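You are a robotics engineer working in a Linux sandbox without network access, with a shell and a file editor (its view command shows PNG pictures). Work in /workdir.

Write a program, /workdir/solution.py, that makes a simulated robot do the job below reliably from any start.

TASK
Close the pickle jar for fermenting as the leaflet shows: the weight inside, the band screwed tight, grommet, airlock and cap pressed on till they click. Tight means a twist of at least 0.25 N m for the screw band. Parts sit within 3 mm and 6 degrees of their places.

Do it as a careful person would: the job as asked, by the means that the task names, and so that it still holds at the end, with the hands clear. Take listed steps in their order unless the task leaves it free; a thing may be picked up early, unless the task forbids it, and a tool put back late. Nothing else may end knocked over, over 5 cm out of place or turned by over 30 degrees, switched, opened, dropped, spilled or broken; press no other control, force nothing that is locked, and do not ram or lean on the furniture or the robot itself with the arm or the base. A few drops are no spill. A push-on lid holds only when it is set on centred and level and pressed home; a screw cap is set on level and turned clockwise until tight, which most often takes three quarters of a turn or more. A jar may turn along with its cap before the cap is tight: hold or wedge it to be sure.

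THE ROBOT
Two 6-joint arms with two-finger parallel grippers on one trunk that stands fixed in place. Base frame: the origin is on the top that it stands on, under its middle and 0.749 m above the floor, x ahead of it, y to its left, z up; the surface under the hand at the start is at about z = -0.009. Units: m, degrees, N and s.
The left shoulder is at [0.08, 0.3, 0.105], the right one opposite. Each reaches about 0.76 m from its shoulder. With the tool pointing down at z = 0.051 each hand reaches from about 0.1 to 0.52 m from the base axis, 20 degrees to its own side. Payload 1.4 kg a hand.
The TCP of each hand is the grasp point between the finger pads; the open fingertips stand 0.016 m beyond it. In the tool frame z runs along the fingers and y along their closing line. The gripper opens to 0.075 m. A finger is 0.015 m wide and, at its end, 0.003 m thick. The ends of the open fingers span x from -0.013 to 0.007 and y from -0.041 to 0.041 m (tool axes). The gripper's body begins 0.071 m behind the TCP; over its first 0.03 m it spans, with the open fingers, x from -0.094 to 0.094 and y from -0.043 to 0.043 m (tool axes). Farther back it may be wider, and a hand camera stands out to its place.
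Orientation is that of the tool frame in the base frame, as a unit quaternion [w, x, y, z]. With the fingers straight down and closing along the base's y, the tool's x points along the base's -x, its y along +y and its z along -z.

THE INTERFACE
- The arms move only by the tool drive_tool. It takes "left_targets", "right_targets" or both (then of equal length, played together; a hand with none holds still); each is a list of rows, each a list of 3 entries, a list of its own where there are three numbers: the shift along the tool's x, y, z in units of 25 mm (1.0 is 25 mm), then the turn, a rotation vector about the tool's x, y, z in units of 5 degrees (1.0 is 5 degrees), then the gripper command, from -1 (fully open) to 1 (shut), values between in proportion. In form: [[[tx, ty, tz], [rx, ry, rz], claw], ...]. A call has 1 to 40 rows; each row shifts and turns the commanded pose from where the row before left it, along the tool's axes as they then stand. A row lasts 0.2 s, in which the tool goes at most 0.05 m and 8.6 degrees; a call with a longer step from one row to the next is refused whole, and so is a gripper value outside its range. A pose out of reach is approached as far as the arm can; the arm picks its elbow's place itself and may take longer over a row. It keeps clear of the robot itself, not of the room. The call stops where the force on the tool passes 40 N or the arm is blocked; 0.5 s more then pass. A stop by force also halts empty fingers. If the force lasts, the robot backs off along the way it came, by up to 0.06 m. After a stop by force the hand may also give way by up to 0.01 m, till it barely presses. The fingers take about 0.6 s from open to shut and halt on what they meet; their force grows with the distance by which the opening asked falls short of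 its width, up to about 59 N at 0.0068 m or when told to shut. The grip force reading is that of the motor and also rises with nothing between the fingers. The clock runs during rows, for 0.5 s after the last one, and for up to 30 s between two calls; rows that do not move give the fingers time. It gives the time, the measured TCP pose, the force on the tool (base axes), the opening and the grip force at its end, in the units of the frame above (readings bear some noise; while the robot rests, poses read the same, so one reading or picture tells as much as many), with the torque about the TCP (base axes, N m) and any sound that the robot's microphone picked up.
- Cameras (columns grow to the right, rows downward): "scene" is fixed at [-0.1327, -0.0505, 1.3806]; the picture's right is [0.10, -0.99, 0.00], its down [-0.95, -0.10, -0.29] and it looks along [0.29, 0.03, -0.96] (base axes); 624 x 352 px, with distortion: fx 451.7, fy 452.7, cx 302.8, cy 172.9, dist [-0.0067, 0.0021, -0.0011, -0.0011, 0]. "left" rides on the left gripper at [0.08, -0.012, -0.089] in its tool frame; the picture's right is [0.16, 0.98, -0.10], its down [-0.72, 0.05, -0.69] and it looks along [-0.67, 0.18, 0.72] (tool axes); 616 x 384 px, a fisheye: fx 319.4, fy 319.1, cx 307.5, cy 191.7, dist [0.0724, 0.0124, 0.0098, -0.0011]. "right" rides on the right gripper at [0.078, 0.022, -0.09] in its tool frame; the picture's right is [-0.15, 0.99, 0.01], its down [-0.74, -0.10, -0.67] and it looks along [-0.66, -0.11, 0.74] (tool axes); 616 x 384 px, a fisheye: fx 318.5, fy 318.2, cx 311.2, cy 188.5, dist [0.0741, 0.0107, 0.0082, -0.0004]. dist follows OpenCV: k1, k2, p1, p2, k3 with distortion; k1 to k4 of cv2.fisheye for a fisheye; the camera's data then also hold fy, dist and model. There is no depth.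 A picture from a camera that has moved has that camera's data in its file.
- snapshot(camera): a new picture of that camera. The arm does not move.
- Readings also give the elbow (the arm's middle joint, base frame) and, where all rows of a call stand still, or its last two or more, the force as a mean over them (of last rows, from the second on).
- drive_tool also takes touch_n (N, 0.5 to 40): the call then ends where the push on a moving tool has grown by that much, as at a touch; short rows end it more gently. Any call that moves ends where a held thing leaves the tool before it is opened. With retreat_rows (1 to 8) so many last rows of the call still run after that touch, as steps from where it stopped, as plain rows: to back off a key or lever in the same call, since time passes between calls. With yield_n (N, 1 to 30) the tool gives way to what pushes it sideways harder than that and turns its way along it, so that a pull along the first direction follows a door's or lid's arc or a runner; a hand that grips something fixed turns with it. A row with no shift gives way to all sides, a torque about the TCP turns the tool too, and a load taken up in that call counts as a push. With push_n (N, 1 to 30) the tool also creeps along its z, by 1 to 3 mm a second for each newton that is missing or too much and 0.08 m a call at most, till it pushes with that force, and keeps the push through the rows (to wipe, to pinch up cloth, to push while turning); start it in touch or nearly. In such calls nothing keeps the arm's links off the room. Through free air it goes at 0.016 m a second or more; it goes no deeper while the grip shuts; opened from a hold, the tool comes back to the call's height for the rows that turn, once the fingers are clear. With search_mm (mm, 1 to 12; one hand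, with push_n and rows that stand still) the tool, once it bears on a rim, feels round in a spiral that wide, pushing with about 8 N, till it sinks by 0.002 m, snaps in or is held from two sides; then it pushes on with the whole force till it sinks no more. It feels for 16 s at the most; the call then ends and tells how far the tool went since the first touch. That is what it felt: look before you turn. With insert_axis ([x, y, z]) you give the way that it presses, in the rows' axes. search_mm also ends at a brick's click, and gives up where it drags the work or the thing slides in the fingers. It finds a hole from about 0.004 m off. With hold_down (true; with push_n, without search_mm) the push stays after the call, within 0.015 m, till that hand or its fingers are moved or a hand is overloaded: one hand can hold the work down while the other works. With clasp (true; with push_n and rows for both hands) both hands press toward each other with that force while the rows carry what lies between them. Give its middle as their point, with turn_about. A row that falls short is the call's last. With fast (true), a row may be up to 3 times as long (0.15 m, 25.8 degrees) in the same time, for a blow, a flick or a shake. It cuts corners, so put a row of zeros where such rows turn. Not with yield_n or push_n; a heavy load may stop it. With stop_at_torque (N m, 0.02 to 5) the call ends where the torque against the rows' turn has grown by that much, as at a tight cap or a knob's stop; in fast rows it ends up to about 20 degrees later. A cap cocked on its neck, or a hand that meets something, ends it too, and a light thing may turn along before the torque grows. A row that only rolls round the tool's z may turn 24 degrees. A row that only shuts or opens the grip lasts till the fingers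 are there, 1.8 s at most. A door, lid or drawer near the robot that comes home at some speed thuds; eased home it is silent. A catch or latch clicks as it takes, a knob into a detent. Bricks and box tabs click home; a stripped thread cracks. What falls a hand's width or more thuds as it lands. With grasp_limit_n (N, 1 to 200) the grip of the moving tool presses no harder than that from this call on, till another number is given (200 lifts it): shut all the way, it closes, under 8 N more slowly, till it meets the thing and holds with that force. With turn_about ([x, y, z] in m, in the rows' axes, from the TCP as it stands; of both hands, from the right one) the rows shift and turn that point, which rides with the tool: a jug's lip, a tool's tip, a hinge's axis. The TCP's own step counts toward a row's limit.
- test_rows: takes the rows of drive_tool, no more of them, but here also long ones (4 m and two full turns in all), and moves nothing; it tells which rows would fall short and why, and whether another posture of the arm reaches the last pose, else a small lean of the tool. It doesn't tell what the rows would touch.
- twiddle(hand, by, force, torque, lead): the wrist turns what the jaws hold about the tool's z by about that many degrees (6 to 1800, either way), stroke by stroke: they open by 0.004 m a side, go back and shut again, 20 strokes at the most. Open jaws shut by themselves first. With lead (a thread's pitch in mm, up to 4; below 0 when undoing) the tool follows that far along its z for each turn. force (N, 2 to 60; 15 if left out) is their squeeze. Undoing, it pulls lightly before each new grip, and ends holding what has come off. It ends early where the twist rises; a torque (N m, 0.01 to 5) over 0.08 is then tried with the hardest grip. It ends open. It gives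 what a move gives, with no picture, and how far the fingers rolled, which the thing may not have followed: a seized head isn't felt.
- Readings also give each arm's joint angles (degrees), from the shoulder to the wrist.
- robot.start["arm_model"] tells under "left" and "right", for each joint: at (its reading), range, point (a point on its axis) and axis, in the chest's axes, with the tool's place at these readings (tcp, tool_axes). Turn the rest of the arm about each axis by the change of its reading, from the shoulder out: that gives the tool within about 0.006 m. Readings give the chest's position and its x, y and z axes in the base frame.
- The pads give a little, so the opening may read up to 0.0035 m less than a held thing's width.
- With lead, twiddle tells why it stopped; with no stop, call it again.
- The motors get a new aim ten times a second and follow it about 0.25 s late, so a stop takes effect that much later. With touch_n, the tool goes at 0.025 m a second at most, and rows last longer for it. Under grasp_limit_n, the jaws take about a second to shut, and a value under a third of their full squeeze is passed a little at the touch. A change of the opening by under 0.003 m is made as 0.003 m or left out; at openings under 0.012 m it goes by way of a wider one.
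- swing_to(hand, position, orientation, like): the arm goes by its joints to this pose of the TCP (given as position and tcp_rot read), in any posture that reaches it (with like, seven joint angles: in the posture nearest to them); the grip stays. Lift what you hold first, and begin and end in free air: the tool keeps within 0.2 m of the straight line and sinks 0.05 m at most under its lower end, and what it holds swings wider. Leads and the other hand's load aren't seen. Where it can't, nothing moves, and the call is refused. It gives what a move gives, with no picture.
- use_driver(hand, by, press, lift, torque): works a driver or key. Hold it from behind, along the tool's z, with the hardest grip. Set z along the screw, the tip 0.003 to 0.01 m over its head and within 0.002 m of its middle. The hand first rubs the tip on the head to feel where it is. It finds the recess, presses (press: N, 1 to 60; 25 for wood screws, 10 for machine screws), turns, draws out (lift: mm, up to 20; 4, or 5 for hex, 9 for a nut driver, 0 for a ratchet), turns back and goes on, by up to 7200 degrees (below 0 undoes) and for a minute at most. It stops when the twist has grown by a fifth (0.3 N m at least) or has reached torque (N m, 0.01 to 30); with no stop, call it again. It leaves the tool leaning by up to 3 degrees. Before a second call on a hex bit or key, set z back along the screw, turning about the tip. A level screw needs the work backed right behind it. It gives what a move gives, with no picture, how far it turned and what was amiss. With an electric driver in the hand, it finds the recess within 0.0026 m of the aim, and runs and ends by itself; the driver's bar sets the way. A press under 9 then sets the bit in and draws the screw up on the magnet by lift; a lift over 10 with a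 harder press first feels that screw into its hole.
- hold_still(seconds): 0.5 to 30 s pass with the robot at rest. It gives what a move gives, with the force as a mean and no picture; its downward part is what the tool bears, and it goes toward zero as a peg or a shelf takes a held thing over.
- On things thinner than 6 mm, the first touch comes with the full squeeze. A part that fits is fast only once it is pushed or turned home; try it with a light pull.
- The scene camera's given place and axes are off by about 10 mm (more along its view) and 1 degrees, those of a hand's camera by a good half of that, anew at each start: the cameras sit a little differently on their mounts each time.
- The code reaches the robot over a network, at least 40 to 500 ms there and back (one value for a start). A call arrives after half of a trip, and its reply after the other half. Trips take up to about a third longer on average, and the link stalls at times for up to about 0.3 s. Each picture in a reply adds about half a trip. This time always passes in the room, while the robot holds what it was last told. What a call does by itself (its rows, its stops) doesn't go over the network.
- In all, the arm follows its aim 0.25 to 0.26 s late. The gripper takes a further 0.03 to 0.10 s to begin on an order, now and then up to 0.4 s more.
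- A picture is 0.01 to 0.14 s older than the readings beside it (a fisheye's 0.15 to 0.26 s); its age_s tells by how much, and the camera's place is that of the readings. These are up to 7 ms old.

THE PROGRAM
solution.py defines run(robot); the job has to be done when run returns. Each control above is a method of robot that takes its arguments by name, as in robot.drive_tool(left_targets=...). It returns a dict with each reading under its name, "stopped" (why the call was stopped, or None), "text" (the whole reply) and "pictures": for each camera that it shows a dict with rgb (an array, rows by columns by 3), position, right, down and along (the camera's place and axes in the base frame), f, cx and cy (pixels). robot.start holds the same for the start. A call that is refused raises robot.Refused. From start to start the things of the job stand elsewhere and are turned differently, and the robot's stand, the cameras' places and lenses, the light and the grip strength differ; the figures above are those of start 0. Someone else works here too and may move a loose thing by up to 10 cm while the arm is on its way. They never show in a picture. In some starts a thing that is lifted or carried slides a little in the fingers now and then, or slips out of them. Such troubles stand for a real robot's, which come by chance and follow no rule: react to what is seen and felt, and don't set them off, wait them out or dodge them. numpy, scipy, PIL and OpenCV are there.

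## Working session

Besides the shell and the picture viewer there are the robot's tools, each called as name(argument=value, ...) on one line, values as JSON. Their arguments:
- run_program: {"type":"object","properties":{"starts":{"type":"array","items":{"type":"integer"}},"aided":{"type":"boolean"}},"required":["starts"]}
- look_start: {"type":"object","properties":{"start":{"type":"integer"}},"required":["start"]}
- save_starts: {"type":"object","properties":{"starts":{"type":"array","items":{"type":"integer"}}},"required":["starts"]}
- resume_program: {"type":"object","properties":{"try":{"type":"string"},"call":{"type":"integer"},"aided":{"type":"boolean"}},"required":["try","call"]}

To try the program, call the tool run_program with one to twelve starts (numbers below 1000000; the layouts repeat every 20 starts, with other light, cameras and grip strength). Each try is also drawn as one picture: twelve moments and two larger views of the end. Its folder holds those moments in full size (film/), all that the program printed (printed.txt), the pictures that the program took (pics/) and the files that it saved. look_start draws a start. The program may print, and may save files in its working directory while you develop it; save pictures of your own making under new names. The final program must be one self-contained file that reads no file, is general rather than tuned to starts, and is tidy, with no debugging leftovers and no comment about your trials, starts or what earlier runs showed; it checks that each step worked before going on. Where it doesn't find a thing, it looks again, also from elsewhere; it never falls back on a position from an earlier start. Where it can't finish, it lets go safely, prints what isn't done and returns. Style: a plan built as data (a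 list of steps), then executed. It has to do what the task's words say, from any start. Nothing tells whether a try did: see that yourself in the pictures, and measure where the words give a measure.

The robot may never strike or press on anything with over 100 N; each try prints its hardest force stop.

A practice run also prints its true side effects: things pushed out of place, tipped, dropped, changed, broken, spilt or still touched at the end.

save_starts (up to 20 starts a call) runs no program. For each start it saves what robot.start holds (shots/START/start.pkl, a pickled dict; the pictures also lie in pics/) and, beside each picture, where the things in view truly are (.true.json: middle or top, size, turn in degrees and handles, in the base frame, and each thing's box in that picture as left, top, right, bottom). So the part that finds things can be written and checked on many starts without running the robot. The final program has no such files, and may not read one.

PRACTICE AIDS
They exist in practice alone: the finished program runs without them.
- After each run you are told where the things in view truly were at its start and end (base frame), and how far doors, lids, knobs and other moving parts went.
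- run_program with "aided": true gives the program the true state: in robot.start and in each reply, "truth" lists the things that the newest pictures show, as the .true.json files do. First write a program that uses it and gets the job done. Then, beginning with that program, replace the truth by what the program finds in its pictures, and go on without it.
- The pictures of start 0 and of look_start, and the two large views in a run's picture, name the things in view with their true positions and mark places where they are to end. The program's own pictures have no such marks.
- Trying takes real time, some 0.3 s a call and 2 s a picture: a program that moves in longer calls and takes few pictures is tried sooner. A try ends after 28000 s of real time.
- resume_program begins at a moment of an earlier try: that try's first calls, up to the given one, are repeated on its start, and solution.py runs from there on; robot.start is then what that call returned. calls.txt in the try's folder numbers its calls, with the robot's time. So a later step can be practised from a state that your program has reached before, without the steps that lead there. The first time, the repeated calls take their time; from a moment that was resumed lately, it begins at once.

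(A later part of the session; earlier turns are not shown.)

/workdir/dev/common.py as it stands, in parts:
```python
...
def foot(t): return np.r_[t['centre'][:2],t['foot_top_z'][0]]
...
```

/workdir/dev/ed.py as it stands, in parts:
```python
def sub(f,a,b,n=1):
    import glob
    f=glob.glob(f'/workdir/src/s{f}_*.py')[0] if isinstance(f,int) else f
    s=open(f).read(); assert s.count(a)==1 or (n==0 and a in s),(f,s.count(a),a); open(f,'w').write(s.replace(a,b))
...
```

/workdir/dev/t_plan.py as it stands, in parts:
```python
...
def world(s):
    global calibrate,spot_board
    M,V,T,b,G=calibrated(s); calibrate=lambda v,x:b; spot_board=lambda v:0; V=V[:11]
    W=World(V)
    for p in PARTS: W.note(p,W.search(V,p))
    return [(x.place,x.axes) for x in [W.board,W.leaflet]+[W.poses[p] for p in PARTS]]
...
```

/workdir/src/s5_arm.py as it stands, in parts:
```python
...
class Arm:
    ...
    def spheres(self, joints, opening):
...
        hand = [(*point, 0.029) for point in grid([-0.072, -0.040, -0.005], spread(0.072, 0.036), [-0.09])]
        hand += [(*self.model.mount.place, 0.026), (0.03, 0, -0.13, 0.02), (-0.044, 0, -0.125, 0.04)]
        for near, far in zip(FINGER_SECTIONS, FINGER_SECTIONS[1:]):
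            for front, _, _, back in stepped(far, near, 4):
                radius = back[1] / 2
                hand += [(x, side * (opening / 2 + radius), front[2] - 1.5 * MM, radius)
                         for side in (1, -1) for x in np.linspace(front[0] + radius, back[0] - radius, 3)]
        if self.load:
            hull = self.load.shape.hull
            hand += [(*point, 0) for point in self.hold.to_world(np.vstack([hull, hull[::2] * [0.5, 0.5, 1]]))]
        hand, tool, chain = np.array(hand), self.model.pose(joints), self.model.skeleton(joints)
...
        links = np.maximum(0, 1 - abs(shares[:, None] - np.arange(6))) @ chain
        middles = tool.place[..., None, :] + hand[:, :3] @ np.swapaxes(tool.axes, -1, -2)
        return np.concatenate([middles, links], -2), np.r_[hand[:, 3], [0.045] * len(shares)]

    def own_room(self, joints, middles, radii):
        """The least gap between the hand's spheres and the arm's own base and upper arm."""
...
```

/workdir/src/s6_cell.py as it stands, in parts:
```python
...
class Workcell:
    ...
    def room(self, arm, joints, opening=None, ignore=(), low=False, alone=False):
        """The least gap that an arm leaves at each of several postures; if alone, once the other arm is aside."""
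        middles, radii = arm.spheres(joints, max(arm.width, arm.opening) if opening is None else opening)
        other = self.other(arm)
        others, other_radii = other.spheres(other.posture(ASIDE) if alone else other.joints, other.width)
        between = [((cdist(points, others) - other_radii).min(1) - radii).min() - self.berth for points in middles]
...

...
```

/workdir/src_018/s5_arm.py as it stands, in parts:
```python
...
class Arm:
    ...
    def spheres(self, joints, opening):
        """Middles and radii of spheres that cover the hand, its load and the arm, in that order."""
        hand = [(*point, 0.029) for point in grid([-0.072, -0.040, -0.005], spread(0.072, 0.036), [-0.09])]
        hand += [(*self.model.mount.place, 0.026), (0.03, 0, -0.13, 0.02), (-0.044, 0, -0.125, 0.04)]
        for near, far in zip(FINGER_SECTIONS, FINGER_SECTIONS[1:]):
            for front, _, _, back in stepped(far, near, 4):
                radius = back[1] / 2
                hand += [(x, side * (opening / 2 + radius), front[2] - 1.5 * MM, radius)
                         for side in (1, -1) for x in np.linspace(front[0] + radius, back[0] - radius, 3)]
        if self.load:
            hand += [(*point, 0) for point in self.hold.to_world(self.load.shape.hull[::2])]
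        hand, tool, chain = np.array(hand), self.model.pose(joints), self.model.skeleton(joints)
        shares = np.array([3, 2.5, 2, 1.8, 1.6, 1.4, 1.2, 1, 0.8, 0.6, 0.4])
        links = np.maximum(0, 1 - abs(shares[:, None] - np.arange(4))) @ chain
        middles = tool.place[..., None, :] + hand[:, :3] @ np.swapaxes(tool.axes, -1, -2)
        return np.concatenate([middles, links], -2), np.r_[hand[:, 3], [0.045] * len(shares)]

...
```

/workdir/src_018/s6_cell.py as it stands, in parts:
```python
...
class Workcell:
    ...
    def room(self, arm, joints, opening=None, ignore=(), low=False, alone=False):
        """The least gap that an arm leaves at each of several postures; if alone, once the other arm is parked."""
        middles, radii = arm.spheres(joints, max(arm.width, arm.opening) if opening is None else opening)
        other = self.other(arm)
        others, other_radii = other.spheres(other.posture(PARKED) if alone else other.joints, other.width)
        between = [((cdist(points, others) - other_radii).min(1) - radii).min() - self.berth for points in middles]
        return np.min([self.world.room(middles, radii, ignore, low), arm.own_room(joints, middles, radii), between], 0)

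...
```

```bash
cd /workdir && cat src/s1_geom.py src/s3_calib.py
```

```text
"""Closes a pickle jar for fermenting with a two-armed robot.

The program surveys the table, calibrates both arms against what their cameras see, and then
works through PLAN. Lengths are metres and angles radians, unless a name or comment says otherwise.
"""
from contextlib import suppress
from copy import copy
from dataclasses import dataclass
from itertools import product

import cv2
import numpy as np
from scipy.optimize import least_squares
from scipy.spatial.distance import cdist
from scipy.spatial.transform import Rotation

MM, DEG = 1e-3, np.pi / 180
AHEAD, LEFT, UP = np.eye(3)
FLAT = AHEAD + LEFT
FULL_OPENING = 0.075


# ---------------------------------------------------------------- geometry

def norm(v):
    return np.linalg.norm(v, axis=-1)


def dot(a, b):
    return (a * b).sum(-1)


def unit(v):
    return v / (norm(v)[..., None] + 1e-12)


def along(amount, direction):
    return np.asarray(amount)[..., None] * direction


def turn(vector):
    """Rotation matrices for rotation vectors."""
    vector = np.asarray(vector, float)
    return Rotation.from_rotvec(vector.reshape(-1, 3)).as_matrix().reshape(vector.shape + (3,))


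def about(axis, angle):
    return turn(along(angle, axis))


def turn_vector(matrix):
    return Rotation.from_matrix(matrix).as_rotvec()


def apply(matrix, v):
    return (matrix @ np.asarray(v)[..., None])[..., 0]


def angle_between(a, b):
    return np.arctan2(norm(np.cross(a, b)), dot(a, b))


def swing(a, b):
    """The shortest rotation that takes direction a to direction b."""
    return about(unit(np.cross(a, b)), angle_between(a, b))


def frame(axis):
    """A rotation whose z is the given axis."""
    x = unit(np.cross(LEFT if abs(axis[1]) < 0.9 else AHEAD, axis))
    return np.array([x, np.cross(axis, x), axis]).T


def squared_up(matrix):
    u, _, vt = np.linalg.svd(matrix)
    return u @ vt


def heading(angle):
    return along(np.cos(angle), AHEAD) + along(np.sin(angle), LEFT)


def bearing(v):
    return np.arctan2(v[..., 1], v[..., 0])


def grid(*axes):
    """All combinations of the given values, one in each row."""
    return np.stack(np.meshgrid(*axes, indexing='ij'), -1).reshape(-1, len(axes)).astype(float)


def spread(limit, step):
    count = int(limit / step + 0.5)
    return np.arange(-count, count + 1) * step


def inclined(slopes, step):
    """Directions that are so many degrees off the vertical, toward headings that are step degrees apart."""
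    return np.vstack([np.cos(slope * DEG) * UP + np.sin(slope * DEG) * heading(np.arange(0, 360, step) * DEG)
                      if slope % 180 else np.cos(slope * DEG) * UP for slope in slopes])


def box_distance(points, half):
    """Signed distance to a box around the origin."""
    beyond = abs(points) - half
    return norm(np.maximum(beyond, 0)) + np.minimum(beyond.max(-1), 0)


def hand_axes(yaw, pitch, lean=0.0, roll=0.0):
    """Tool axes for fingers that point down, pitched toward the heading yaw and leant sideways."""
    return (about(UP, yaw) @ about(-LEFT, pitch) @ about(AHEAD, lean)
            @ np.diag([-1.0, 1.0, -1.0]) @ about(UP, roll))


class Linkage:
    """Closed-form kinematics of an arm: base yaw, three pitch joints, wrist lean and roll."""

    def __init__(self, model, chest):
        used = [0, 1, 3, 4, 5, 6]
        points, axes = np.array(model['point'])[used] + chest, np.array(model['axis'])[used]
        tcp, tool = np.array(model['tcp']) + chest, squared_up(np.array(model['tool_axes']).T)
        wrist = points[5] + axes[5] * dot(points[4] - points[5], axes[5])
        self.base = points[0] * FLAT
        plane = np.array([unit((wrist - self.base) * FLAT), UP]).T
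        chain = (np.vstack([points[1:4], wrist]) - self.base) @ plane
        self.shoulder, self.lengths = chain[0], norm(np.diff(chain, axis=0))
        self.wrist = (wrist - tcp) @ tool
        q = self.joints(tcp, tool)
        inward = -heading(q[0] + np.pi / 2)
        own_axes = np.array([UP, inward, inward, inward, np.cross(inward, tool[:, 2]), tool[:, 2]])
        travel = np.radians(np.array(model['range']) - np.array(model['at'])[:, None])[used]
        self.limits = np.sort(q[:, None] + np.sign(dot(own_axes, axes))[:, None] * travel) + [DEG, -DEG]
        self.limits[2, 1] = min(self.limits[2, 1], -12 * DEG)

    def joints(self, position, axes):
        """Joint angles for tool poses; a pose out of reach gives an elbow beyond its limit."""
        upper, fore, link = self.lengths
        wrist = position + axes @ self.wrist - self.base
        yaw = bearing(wrist)
        local = about(UP, -yaw) @ axes
        pitch = np.arctan2(local[..., 0, 2], -local[..., 2, 2])
        out = norm(wrist * FLAT) - link * np.sin(pitch) - self.shoulder[0]
        up = wrist[..., 2] + link * np.cos(pitch) - self.shoulder[1]
        stretch = (out ** 2 + up ** 2 - upper ** 2 - fore ** 2) / (2 * upper * fore)
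        elbow = -np.arccos(np.clip(stretch, -1, 1))
        shoulder = np.arctan2(up, out) - np.arctan2(fore * np.sin(elbow), upper + fore * np.cos(elbow))
        return np.stack([yaw, shoulder, elbow, pitch - shoulder - elbow,
                         np.arcsin(np.clip(local[..., 1, 2], -1, 1)),
                         np.arctan2(local[..., 1, 0], local[..., 1, 1])], -1)

    def skeleton(self, q):
        """Places of shoulder, elbow, wrist pitch joint and wrist centre."""
        out = heading(q[..., 0])
        slopes = np.cumsum(q[..., 1:4], -1) - [0, 0, np.pi / 2]
        points = [self.base + self.shoulder[0] * out + self.shoulder[1] * UP]
        for i, length in enumerate(self.lengths):
            points.append(points[-1] + length * (along(np.cos(slopes[..., i]), out)
                                                 + along(np.sin(slopes[..., i]), UP)))
        return points

    def pose(self, q):
        axes = hand_axes(q[..., 0], q[..., 1:4].sum(-1), q[..., 4], q[..., 5])
        return self.skeleton(q)[-1] - axes @ self.wrist, axes

    def slack(self, q):
        """How far the nearest joint is from its limit."""
        return np.minimum(q - self.limits[:, 0], self.limits[:, 1] - q).min(-1)


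# ---------------------------------------------------------------- calibration

BOARD_SIZE = np.array([0.480, 0.280, 0.015])
WORK_AREA = np.array([[-0.16, -0.56], [0.72, 0.56]])
CUBE = grid([-1, 1], [-1, 1], [-1, 1])
PALM = grid([-0.090, 0.020], [-0.094, 0.094], [-0.100, -0.066])


class Chart:
    """A regular grid over the table top; its maps are indexed by x, then y."""

    def __init__(self, cell, area=WORK_AREA):
        self.cell = cell
        xs, ys = (np.arange(low, high, cell) for low, high in area.T)
        self.points = grid(xs, ys, [0]).reshape(len(xs), len(ys), 3).astype(np.float32)

    def offsets(self, reach):
        steps = spread(reach, self.cell)
        return grid(steps, steps, [0]).reshape(len(steps), len(steps), 3)

    def peaks(self, scores, count, apart):
        scores, points = scores.ravel().copy(), self.points.reshape(-1, 3)
        for _ in range(count):
            best = scores.argmax()
            yield points[best].astype(float), float(scores[best])
            scores[norm(points - points[best]) < apart] = -np.inf


def filtered(values, kernel):
    return cv2.filter2D(values.astype(np.float32), -1, kernel.astype(np.float32), borderType=cv2.BORDER_CONSTANT)


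class FixedCamera:
    """The scene camera, with the errors of its given place and axes."""
    SPREAD = np.repeat([12 * MM, DEG], 3)

    def __init__(self):
        self.errors, self.cast = np.zeros(6), np.zeros(3)

    def camera(self, given):
        return Pose(given.place + self.errors[:3], turn(self.errors[3:]) @ given.axes)


class ArmModel:
    """Links an arm's readings to its true pose.

    The errors are six joint offsets, a tilt and a shift of the base, and a turn of the hand's camera.
    """
    SPREAD = np.r_[np.radians([0.4, 1.0, 0.5, 2.5, 1.8, 1.8, 0.3, 1.3]), 9 * MM, 3 * MM, 3 * MM, [0.4 * DEG] * 3]

    def __init__(self, linkage, tool, view, opening):
        self.linkage = linkage
        self.tool_from_camera = tool.seen_from(view.given)
        self.mount = camera_mount(view, tool, opening)
        self.errors, self.cast = np.zeros(len(self.SPREAD)), np.zeros(3)

    @property
    def stand(self):
        tilt = turn(np.r_[self.errors[6:8], 0])
        return Pose(self.linkage.base - tilt @ self.linkage.base + self.errors[8:11], tilt)

    def pose(self, joints):
        """The true tool pose for joint angles as they are read."""
        return self.stand.carrying(Pose(*self.linkage.pose(joints + self.errors[:6])))

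    def joints(self, pose):
        """The joint angles that are read at a true tool pose."""
        local = pose.seen_from(self.stand)
        return self.linkage.joints(local.place, local.axes) - self.errors[:6]

    def true(self, reading):
        return self.pose(self.linkage.joints(reading.place, reading.axes))

    def reading(self, pose):
        return Pose(*self.linkage.pose(self.joints(pose)))

    def camera_on(self, tool):
        return tool.carrying(Pose(np.zeros(3), turn(self.errors[11:]))).carrying(self.mount)

    def camera(self, given):
        return self.camera_on(self.true(given.carrying(self.tool_from_camera)))

    def skeleton(self, joints):
        """Places of foot, shoulder, elbow, the bend of the forearm, wrist pitch joint and wrist centre."""
        shoulder, elbow, *wrist = self.linkage.skeleton(joints + self.errors[:6])
        bend = elbow + 0.055 * np.cross(unit(wrist[0] - elbow), heading(joints[..., 0] + np.pi / 2))
        return self.stand.to_world(np.stack([self.linkage.base + 0 * elbow, shoulder, elbow, bend, *wrist], -2))

    def bodies(self, joints, opening):
        """The corners of convex pieces that cover the arm."""
        tool, chain = self.pose(joints), self.skeleton(joints)
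        links = [np.vstack([a + 0.04 * CUBE, b + 0.04 * CUBE]) for a, b in zip(chain, chain[1:])]
        stalk = np.vstack([chain[-1] + 0.01 * CUBE, tool.to_world(self.mount.place + 0.02 * CUBE)])
        return links + [stalk] + hand_bodies(tool, opening)

    def view(self, picture, opening):
        """A hand camera's picture, placed, with the hand itself masked."""
        view = View(picture, self)
        return view.without(*hand_bodies(self.true(view.given.carrying(self.tool_from_camera)), opening))


def hand_bodies(tool, opening):
    """The corners of the convex pieces that a gripper is made of."""
    pieces = [on_finger(np.vstack(pair), side, opening)
              for side in (1, -1) for pair in zip(FINGER_SECTIONS, FINGER_SECTIONS[1:])]
    return [tool.to_world(corners) for corners in [PALM] + pieces]


def spot_board(views):
    """A rough pose of the board: the rectangle of its size that is warmer in colour than what is round it."""
    chart, warmth, found = Chart(5 * MM), 0, []
    for view in views:
        seen, shown = sample(view.warmth, view.project(chart.points)), view.sees(chart.points)
        warmth += shown * np.clip(seen - blurred(seen * shown, 8) / (blurred(shown, 8) + 1e-6), -0.1, 0.1)
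    for axes in about(UP, np.arange(-180, 0, 2) * DEG):
        inside = -box_distance((chart.offsets(0.32) @ axes)[..., :2], BOARD_SIZE[:2] / 2)
        kernel = np.sign(inside) * (abs(inside) < 0.035)
        scores = filtered(warmth, kernel / np.where(kernel > 0, (kernel > 0).sum(), (kernel < 0).sum()))
        found += [Pose(place, axes, score) for place, score in chart.peaks(scores, 1, 0)]
    return best_of(found)


def board_outline(view, board):
    """The four sides of the board's silhouette, in the board's axes."""
    eye, half = board.to_own(view.eye), BOARD_SIZE / 2
    sides = []
    for out in heading(np.arange(4) * np.pi / 2):
        run = np.cross(UP, out)
        middle = out * half - (BOARD_SIZE[2] - 2 * MM) * (dot(eye - out * half, out) > 0) * UP
        sides.append([middle - run * (half - 0.015), middle + run * (half - 0.015)])
    return np.array(sides)


def board_sightings(view, board, reach):
    """Where a view shows the board's outline: points of the board, their pixels, normals and weights."""
    outline = Wire(board_outline(view, board), 8 * MM)
    pixels, normals = view.trace(*outline.edges(view, board))
    if reach > 4:
        steps = np.arange(-reach, reach + 1.0)
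        lines = pixels[:, None] + steps[:, None] * normals[:, None]
        inner, outer = lines - 3 * normals[:, None], lines + 3 * normals[:, None]
        drop = np.tanh(6 * (sample(view.warmth, inner) - sample(view.warmth, outer)))
        merit = drop * sample(view.clear, inner) * sample(view.clear, outer) * np.exp(-0.3 * (steps / reach) ** 2)
        offsets, weights = steps[merit.argmax(1)], merit.max(1) > 0.4
    else:
        offsets, weights = view.nearest_edges(pixels, normals, reach)
    return outline.points, pixels + along(offsets, normals), normals * weights[:, None]


def calibrate(views, board):
    """Adjusts the errors of arms and cameras till all views agree on the level board, and returns its pose."""
    sources = list(dict.fromkeys(view.source for view in views))
    cuts = np.cumsum([len(source.SPREAD) for source in sources])

    def adopt(state):
        *errors, shift = np.split(state, cuts)
        for source, values in zip(sources, errors):
            source.errors = values * source.SPREAD
        for view in views:
            view.place()
        return Pose(board.place + shift[:3] * [0.05, 0.05, 0.02], about(UP, shift[3] * 4 * DEG) @ board.axes)

    def misfit(state, sightings, tolerance):
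        pose = adopt(state)
        misses = np.concatenate([dot(view.project(pose.to_world(points)) - pixels, normals)
                                 for view, (points, pixels, normals) in zip(views, sightings)]) / tolerance
        return np.r_[state, 0.5 * np.sign(misses) * np.sqrt(np.log1p(misses ** 2))]

    state = np.zeros(cuts[-1] + 4)
    for reach in (60, 40, 20, 10, 5, 3, 2):
        pose = adopt(state)
        sightings = [board_sightings(view, pose, reach) for view in views]
        state = least_squares(misfit, state, args=(sightings, 0.4 * reach), method='lm', ftol=1e-3).x
    return adopt(state)


def anchor(view, board):
    """Takes up the play that calibration leaves, by nudging one view's camera on to the board's outline."""
    camera = Pose(view.eye, view.axes)
    outline = Wire(camera.to_own(board.to_world(board_outline(view, board))), 8 * MM)
    camera = camera.carrying(camera.seen_from(fit([view], outline, camera, MM, 0.3 * DEG, (6, 4, 3, 2))))
    view.eye, view.axes = camera.place, camera.axes


def balance_colours(views, board):
    """Takes the tone midway between board and table as each camera's neutral."""
    spots = grid(spread(0.30, 0.01), spread(0.19, 0.01), [0])
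    beyond = box_distance(spots[:, :2], BOARD_SIZE[:2] / 2)
    patches = [board.to_world(spots[beyond < -0.01]), board.to_world(spots[beyond > 0.015] - BOARD_SIZE * UP)]
    for source in {view.source for view in views}:
        tones = [np.vstack([sample(view.tones, view.project(patch[view.sees(patch) > 0.9]))
                            for view in views if view.source is source]) for patch in patches]
        source.cast = np.mean([np.median(tone, 0) for tone in tones if len(tone)], 0)
```

```bash
cd /workdir && cat dev/debug.py dev/t_plan.py build.sh
```

```text
# ================= development instrumentation
import pickle as _pk, traceback as _tb, time as _tm, sys as _sys
_N = {'jar': 'pickle jar'}
class _D: log = []; rec = []; truth = {}; n = 0; crops = []; depth = 0; job = None; t = 0; last = {}
def _L(*a): _D.log.append(f'{_D.n:4d} ' + ' ' * _D.depth + ' '.join(str(x) for x in a))
def _f(v, k=1e3, d=1): return '(' + ' '.join(f'{x * k:.{d}f}' for x in np.ravel(v)) + ')'
def _rel(part):
    if part is None: return ""
    t, j = _D.truth.get(_N.get(part.name, part.name)), _D.truth.get('pickle jar')
    if not t or not j: return ''
    if part is JAR or norm(np.array(t['centre'][:2]) - j['centre'][:2]) > .04: return f"T{_f(t['centre'], d=0)} t{t['tilt']}"
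    return f"T{_f(np.r_[np.array(t['centre'][:2]) - j['centre'][:2], t['centre'][2] - t['size'][2] / 2 - j['foot_top_z'][0] - part.seat], d=0)} t{t['tilt']}" + (f" y{t['yaw']:.0f}/{j['yaw']:.0f}" if part is BAND else '') + (f" JT{j['tilt']}" if j['tilt'] else '')
class _Robot:
    def __init__(self, r):
        self.r, self.start, self.Refused = r, r.start, r.Refused; self.keep('start', {}, r.start)
    def keep(self, name, kw, res):
        _D.truth.update({t['name']: t for t in res.get('truth', [])}); _D.t = res.get('time_s', _D.t); _D.last = res
        _D.rec.append((name, kw, {k: ({c: {a: b for a, b in p.items() if a != 'rgb'} for c, p in v.items()} if k == 'pictures' else v) for k, v in res.items() if k != 'text'}))
    def __getattr__(self, name):
        def call(**kw):
            _D.n += 1
            if _D.n > _MAXCALLS: raise KeyboardInterrupt('call budget')
            try: res = getattr(self.r, name)(**kw)
            except self.Refused as e: _L('REFUSED', name, e); _D.rec.append((name, kw, str(e))); raise
            self.keep(name, kw, res)
            extra = {k: v for k, v in res.items() if not (k.startswith(('left_', 'right_', 'chest')) or 'allow' in k or 'so far' in k or k.startswith('stopped in') or k in ('text', 'truth', 'pictures', 'time_s', 'taken')) and v}
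            if extra: _L('!', name, extra)
            return {k: v for k, v in res.items() if k != 'truth'}
        return call
def _crop(view, shape, pose, label, size=220):
    P = shape.edges(view, pose)[0]
    if not len(P): return
    U = view.project(P); u = (U.max(0) + U.min(0)) / 2; k = size / (np.ptp(U, axis=0).max() + 24)
    M = np.array([[-k, 0, size / 2 + k * u[0]], [0, -k, size / 2 + k * u[1]]])
    im = cv2.warpAffine(view.image, M, (size, size), flags=cv2.INTER_CUBIC)
    im = (255 * (im / max(np.percentile(im, 99.5), 1)).clip(0, 1) ** 0.7).astype(np.uint8)
    for p, c in zip(U @ M[:, :2].T + M[:, 2], sample(view.clear, U)):
        if c > .5: cv2.circle(im, tuple((p * 16).astype(int)), 6, (0, 0, 255), -1, cv2.LINE_AA, 4)
    for col, w in (((0, 0, 0), 3), ((0, 255, 0), 1)): cv2.putText(im, f'{_D.n} {label} {pose.support:.2f}', (2, 12), 0, .42, col, w)
    _D.crops.append((_D.n, label, cv2.imencode('.jpg', im[..., ::-1])[1]))
def _safe(f, *a, **k):
    try: return f(*a, **k)
    except Exception as e: return f'DEBUG ERROR {e!r}'
def _wrap(owner, name, before=None, after=None):
    ns = globals()
    if not (name in ns if owner is None else hasattr(owner, name)): return
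    f = ns[name] if owner is None else getattr(owner, name)
    def g(*a, **k):
        if before: _L(_safe(before, *a, **k))
        _D.depth += bool(before); caller = _sys._getframe(1).f_code.co_name
        try: r = f(*a, **k)
        finally: _D.depth -= bool(before)
        _D.caller = caller
        if after:
            m = _safe(after, r, *a, **k)
            if m: _L(m)
        return r
    if owner is None: ns[name] = g
    else: setattr(owner, name, g)
def _tilt(p): return f'{angle_between(p.axis, UP) / DEG:.1f}'
def _drive(r, a, aims, **k):
    part = a.load or getattr(_D, 'part', None); mine = ''
    w = _D.job.world
    if a.load and w and JAR in w.poses and a.load is not JAR and norm((a.held.place - w.poses[JAR].place) * FLAT) < .04:
        mine = f'me{_f(a.held.at(part.shape.middle) - w.poses[JAR].at(part.seat + part.shape.middle))} t{_tilt(a.held)}'
    return f"{a.side[0]} n{len(aims)} {_f(a.tool.place, d=0)} e{_f(a.reading.place - a.aim.place)} F{_f(a.force, 1, 0)} Mz{a.moment[2]:.2f} w{a.width * 1e3:.1f} {mine} {_rel(part) if part else ''}"
_wrap(Arm, 'drive', None, _drive)
def _sight(r, view, shape, guesses, reach, tilt, pivot):
    side = [a.side[0] for a in _D.job.arms if a.model is view.source]
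    _crop(view, shape, r, f'{_D.caller[:9]} {side[0] if side else "s"}')
    return f'sight {_D.caller} {side} r{shape.radius * 1e3:.0f} s{r.support:.2f} d{_f(r.at(pivot) - guesses[0].at(pivot))} ax{_f(r.axis[:2], 1 / DEG)} sd{_f(np.sqrt(np.diag(r.doubt)[:3]))}'
_wrap(None, 'sight', None, _sight)
def _match(r, w, views, part, *a):
    if len(views) == 1: _crop(views[0], w.shape(part), r, 'match')
_wrap(World, 'match', None, _match)
_wrap(World, 'note', None, lambda r, w, part, pose, *a: f'note {part.name} {r} s{pose.support:.2f} {_f(pose.at(part.shape.middle), d=0)} t{_tilt(pose)} {_rel(part)}')
_wrap(Job, 'choose_grip', None, lambda r, j, arm, part, *a, **k: f'grip {arm.side} cost {r[0]:.1f} q{_f(arm.model.joints(r[1]), 1 / DEG, 0)} pitch {angle_between(r[1].axis, -j.world.poses[part].axis) / DEG:.0f}')
for _n in ('sight_seat', 'sight_gap'): _wrap(Job, _n, None, lambda r, j, arm, *a: f'SEAT {arm.load.name} {"own" if a else "side"} ' + (f'mid{_f(arm.held.at(arm.load.shape.middle) - r[0][0] - (arm.load.seat + arm.load.shape.middle - j.world.seat_shape().height) * UP)}' if r else 'none') + f' t{_tilt(arm.held)} {_rel(arm.load)}')
_wrap(Job, 'check_hold', None, lambda r, j, arm, *a, **k: f'hold {arm.load.name} {_f(arm.hold.at(arm.load.grip.height) - PINCH)} ax{_f(arm.hold.axis[:2], 1 / DEG)}')
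_wrap(Job, 'watch', None, lambda r, j, arm, point, **k: f'watch {arm.side} {r} q{_f(arm.joints, 1 / DEG, 0)} d{norm(arm.model.camera_on(arm.tool).place - point):.2f}')
_wrap(Arm, 'lower', lambda arm, t, *a, **k: f'lower {a}', lambda r, arm, *a, **k: f'LOWERED {r * 1e3:.1f} {_rel(arm.load)}')
_wrap(None, 'blend', None, lambda r, e: f'blend {_f(r)} of ' + ' '.join(_f(v) for v, _ in e) if _D.caller == 'inspect' and norm(e[0][0]) > 0 else None)
for _n in ('take', 'find', 'let_go', 'set_down', 'present', 'twist', 'recover', 'push_home', 'rearrange', 'press_again'): _wrap(Job, _n, lambda *a, _n=_n, **k: _n)
for _n in ('inspect', 'glimpse'): _wrap(Job, _n, lambda j, p: 'inspect', lambda r, j, p: f'INSPECT {p.name} {r} ' + (f'me{_f(j.world.poses[p].at(p.shape.middle) - j.world.poses[JAR].at(p.seat + p.shape.middle))} t{_tilt(j.world.poses[p])} ' if p in j.world.poses else '') + _rel(p))
_wrap(Part, 'likeness', None, lambda r, p, v, pose: f'like {r:.2f}' if _D.caller in ('inspect', 'glimpse') else None)
_wrap(Job, 'present', None, lambda arm, j, s: f'PRESENTED {s.part.name} {arm.side[0]} p{angle_between(arm.tool.axis, -UP) / DEG:.0f} me{_f(arm.held.at(s.part.shape.middle) - j.world.poses[JAR].at(s.part.seat + s.part.shape.middle))} {_rel(s.part)}')
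_wrap(Job, 'weigh_height', None, lambda r, j, p, h, d: f'weigh {h * 1e3:.1f} -> {_f(j.world.poses[p].place)}')
def _step(job, step): _D.job = job; _D.part = step.part; return f'=== {step.words} t={_D.t}'
_wrap(None, 'carry_out', _step)
_wrap(Job, 'survey', lambda j, s: setattr(_D, 'job', j) or 'survey')
def _P(p): return p and (p.place, p.axes)
def _look(r, j, arm=None):
    w = j.world
    _D.looks.append(dict(n=_D.n, side=arm.side if arm else 'scene', cam=(r.eye, r.axes), caller=_D.caller, truth=dict(_D.truth), pic=len(_D.looks) + 1,
        arms={a.side: dict(reading=_P(a.reading), width=a.width, load=a.load and a.load.name, hold=_P(a.hold), errors=a.model.errors, cast=a.model.cast, mount=_P(a.model.mount)) for a in j.arms},
        scene=(j.scene_camera.errors, j.scene_camera.cast),
        world=w and dict(board=_P(w.board), leaflet=_P(w.leaflet), poses={p.name: _P(x) for p, x in w.poses.items()}, fitted=[p.name for p in w.fitted])))
_D.looks = []
_wrap(Job, 'look', None, _look)
_print, _run = print, run
def print(*a): _L('PRINT', *a); _print(_D.n, *a)
_MAXCALLS = 1100
def run(robot):
    t0 = _tm.process_time()
    try: _run(_Robot(robot))
    except BaseException: _L(_tb.format_exc()[-600:]); _print(_tb.format_exc()[-300:])
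    finally:
        _L('END', f't={_D.t} cpu={_tm.process_time() - t0:.0f}', *[f'{p.name.split()[-1][:4]}:{_rel(p)[1:]}' for p in PARTS])
        open('log.txt', 'w').write('\n'.join(_D.log)); _pk.dump(_D.rec, open('rec.pkl', 'wb')); _pk.dump(_D.looks, open('looks.pkl', 'wb')); _pk.dump(_D.crops, open('crops.pkl', 'wb'))
exec(open('common.py').read())
class Fake:
    class Refused(Exception): pass
def world(s):
    global calibrate,spot_board
    M,V,T,b,G=calibrated(s); calibrate=lambda v,x:b; spot_board=lambda v:0; V=V[:11]
    W=World(V)
    for p in PARTS: W.note(p,W.search(V,p))
    return [(x.place,x.axes) for x in [W.board,W.leaflet]+[W.poses[p] for p in PARTS]]
def job(s):
    r=Fake(); r.start=survey_log(s)[0]; J=Job(r); E=pickle.load(open('cal.pkl','rb'))[s][0]
    for a in J.arms: a.model.errors=E[a.side]; a.reading=Pose(*a.model.linkage.pose(a.posture(PARKED)))
    W=J.world=World.__new__(World); W.board,W.leaflet,*P=[Pose(*x) for x in pickle.load(open('worlds.pkl','rb'))[s]]; W.table=W.board.place[2]-.015; W.poses=dict(zip(PARTS,P)); W.fitted=[]
    return J
def one(s):
    J=job(s); W=J.world; t0=time.time(); out=[f'{s}']
    def take(p,foot=None):
        c,tool,a=min(((*J.choose_grip(a,p,foot),a) for a in J.arms),key=lambda x:x[0]); nm=p.name.split()[-1][:2]
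        if not np.isfinite(c): out.append(nm+':NONE'); return None
        o=J.other(a); J.park=lambda x,p=PARKED: setattr(x,"reading",Pose(*x.model.linkage.pose(x.posture(p)))); J.park(a); J.make_way(a,a.model.joints(tool))
        q=a.model.joints(tool); ok=J.route(a,a.model.joints(a.within_reach(tool.shifted(-.045*tool.axis)))) is not None
        h=W.poses.pop(p).seen_from(tool); a.load=p; a.hold=Pose(h.place,frame(h.axis)); a.width=p.grip.width
        out.append(f"{nm}:{a.side[0]}{np.arctan2(-h.axis[0],-h.axis[2])/DEG:.0f}"+(f'/c{c:.0f}' if c>7 else '')+('' if ok else '!ROUTE')); return a
    J.take=take; J.berth=float(os.environ.get("B",J.berth)); J.travel=lambda a,g: J.route(a,g) is None and out.append('!ROUTE2')
    for a in J.arms: a.settle=a.lower=lambda *x:0
    def let_go(a,t):
        P=t.carrying(a.hold); out.append(f'->{(P.place[:2]*100).round()}t{angle_between(P.axis,UP)/DEG:.0f}'.replace('.','')); W.poses[a.load]=W.resting(a.load.shape,P.place,UP); a.load=None
    J.let_go=let_go; J.examine=lambda *a:True
    try:
        out.append(str((W.poses[JAR].place[:2]*100).round()).replace('.','')); J.station_jar()
        for st in PLAN[2:]:
            a=J.fetch(st.part,W.poses[JAR].at(st.part.seat+st.entry+.006)); a.load=None; W.fitted.append(st.part)
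    except Setback as e: out.append('SETBACK '+str(e))
    print(*out,'%.0fs'%(time.time()-t0),flush=True)
if __name__=='__main__':
    if not os.path.exists('worlds.pkl'): pickle.dump(pmap(world,range(20)),open('worlds.pkl','wb'))
    pmap(one,[int(a) for a in sys.argv[1:]] or range(20))
#!/bin/sh
cd /workdir; cat src/s[0-9]_*.py > solution.py; [ "$1" = final ] || cat dev/debug.py $1 >> solution.py; python -c "import ast;ast.parse(open('solution.py').read())"; wc -l solution.py
```

```bash
cd /workdir/dev && cat ed.py && cat > e.py <<'EOF'
from ed import *
sub(5, '''"""Middles and radii of spheres that cover the hand, its load and the arm, in that order."""''', '''"""Middles and radii of spheres that cover the hand, its load, the arm and, last of all, its foot."""''')
sub(5, "shares = np.r_[0.5, np.linspace(1, 2, 7), np.linspace(3, 4, 6), 4.5, 5]", "shares = np.r_[5, 4.5, np.linspace(4, 3, 6), np.linspace(2, 1, 7), 0.5]")
sub(6, "        return np.min([self.world.room(middles, radii, ignore, low), arm.own_room(joints, middles, radii), between], 0)",
 "        things = self.world.room(middles[:, :-1], radii[:-1], ignore, low)\n        return np.min([things, arm.own_room(joints, middles, radii), between], 0)")
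EOF
python e.py && cd .. && ./build.sh && cd dev && time python t_plan.py
```

```text
def sub(f,a,b,n=1):
    import glob
    f=glob.glob(f'/workdir/src/s{f}_*.py')[0] if isinstance(f,int) else f
    s=open(f).read(); assert s.count(a)==1 or (n==0 and a in s),(f,s.count(a),a); open(f,'w').write(s.replace(a,b))
def between(f,a,b,new):
    """replace from start of a up to start of b"""
    import glob
    f=glob.glob(f'/workdir/src/s{f}_*.py')[0] if isinstance(f,int) else f
    s=open(f).read(); assert s.count(a)==1,(f,s.count(a),a); i=s.index(a); j=s.index(b,i+len(a)) if b else len(s); open(f,'w').write(s[:i]+new+s[j:])
2054 solution.py
0 [30 16] we:NONE we:l-5 ->[42 19]t0 we:l10 ri:l10 li:l10 ba:l10 gr:l10 ai:l10 fl:l22 ca:l16 23s
1 [31 10] ja:l10 ->[25  6]t0 we:l10 ri:l10 li:l10 ba:l10 gr:l10 ai:l16 fl:r26 ca:l20 25s
2 [35  4] ja:l10 ->[27  1]t0 we:l10 ri:l10 li:l10 ba:l34 gr:r12 ai:r18 fl:r30 ca:r22 20s
3 [20 13] ja:l10 ->[26  7]t0 we:l10 ri:l10 li:r14 ba:l10 gr:r22 ai:r20 fl:l22 ca:r22 28s
4 [15  6] ja:l10 ->[27  0]t0 we:l10 ri:l10 li:l10 ba:l10 gr:l10 ai:r16 fl:NONE fl:NONE ca:r10 ->[ 32 -12]t24 fl:NONE fl:NONE ca:l10 ->[43 29]t0 fl:NONE fl:NONE ca:l10 ->[43 29]t0 SETBACK there is no good grip on the airlock float 29s
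5 [34  7] ja:l10 ->[28  0]t0 we:l12 ri:l10 li:NONE li:l-25 ->[40 19]t12 li:l12 ba:l24 gr:r22 ai:r16 fl:l24 ca:r20 27s
6 [41  5] ja:l14 ->[29 13]t0 we:l12 ri:l10 li:r28 ba:l12 gr:l14 ai:l18 fl:l28 ca:l24 23s
7 [41 19] ja:l10 ->[24  0]t0 we:r10 ri:l10 li:NONE li:l-35 ->[39 13]t27 li:l10 ba:r28 gr:l10 ai:l16 fl:r24 ca:r20 27s
8 [ 30 -18] ja:r28 ->[25 18]t0 we:l10 ri:l10 li:l10 ba:l10 gr:l10 ai:l14 fl:l24 ca:l24 23s
9 [18 18] ja:l10 ->[27  8]t0 we:l12 ri:l10 li:l10 ba:l12 gr:l12 ai:r22 fl:r28 ca:r26 23s
10 [22  4] we:NONE we:l-0 ->[44 30]t0 we:l10 ri:r12 li:l10 ba:l10 gr:r22 ai:l12 fl:l22 ca:l20 29s
11 [ 23 -18] ja:r20 ->[25 11]t0 we:l10 ri:l10 li:l10 ba:l10 gr:l10 ai:l16 fl:l24 ca:l20 26s
12 [30 -9] ja:r14 ->[28  0]t0 we:l12 ri:l10 li:l10 ba:l12 gr:l24 ai:r20 fl:l24 ca:r24 24s
13 [28 16] ja:l22 ->[ 29 -13]t0 we:r10 ri:l22 li:r28 ba:l24 gr:l24 ai:r10 fl:r20 ca:r12 23s
14 [28  7] ja:l10 ->[29  0]t0 we:r24 ri:l10 li:l10 ba:l22 gr:r10 ai:r16 fl:r22 ca:r20 30s
15 [ 27 -15] ja:r14 ->[28  4]t0 we:l12 ri:l10 li:l10 ba:l12 gr:r14 ai:r20 fl:r26 ca:r22 24s
16 [40  4] ja:l12 ->[28  3]t0 we:r28 ri:l12 li:l12 ba:l14 gr:r16 ai:r22 fl:l30 ca:r26 21s
17 [28 -4] ja:r10 ->[28  0]t0 we:r10 ri:l12 li:r10 ba:l14 gr:r10 ai:r16 fl:r22 ca:r20 26s
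18 [44 13] ja:l18 ->[25 -9]t0 we:l20 ri:r10 li:r10 ba:l20 gr:r10 ai:r12 fl:r22 ca:r18 23s
19 [20 -5] ja:l10 ->[23  0]t0 we:l10 ri:l10 li:l10 ba:l10 gr:l10 ai:r18 fl:l28 ca:r22 25s
real	4m21.254s
user	8m20.204s
sys	0m3.778s
```

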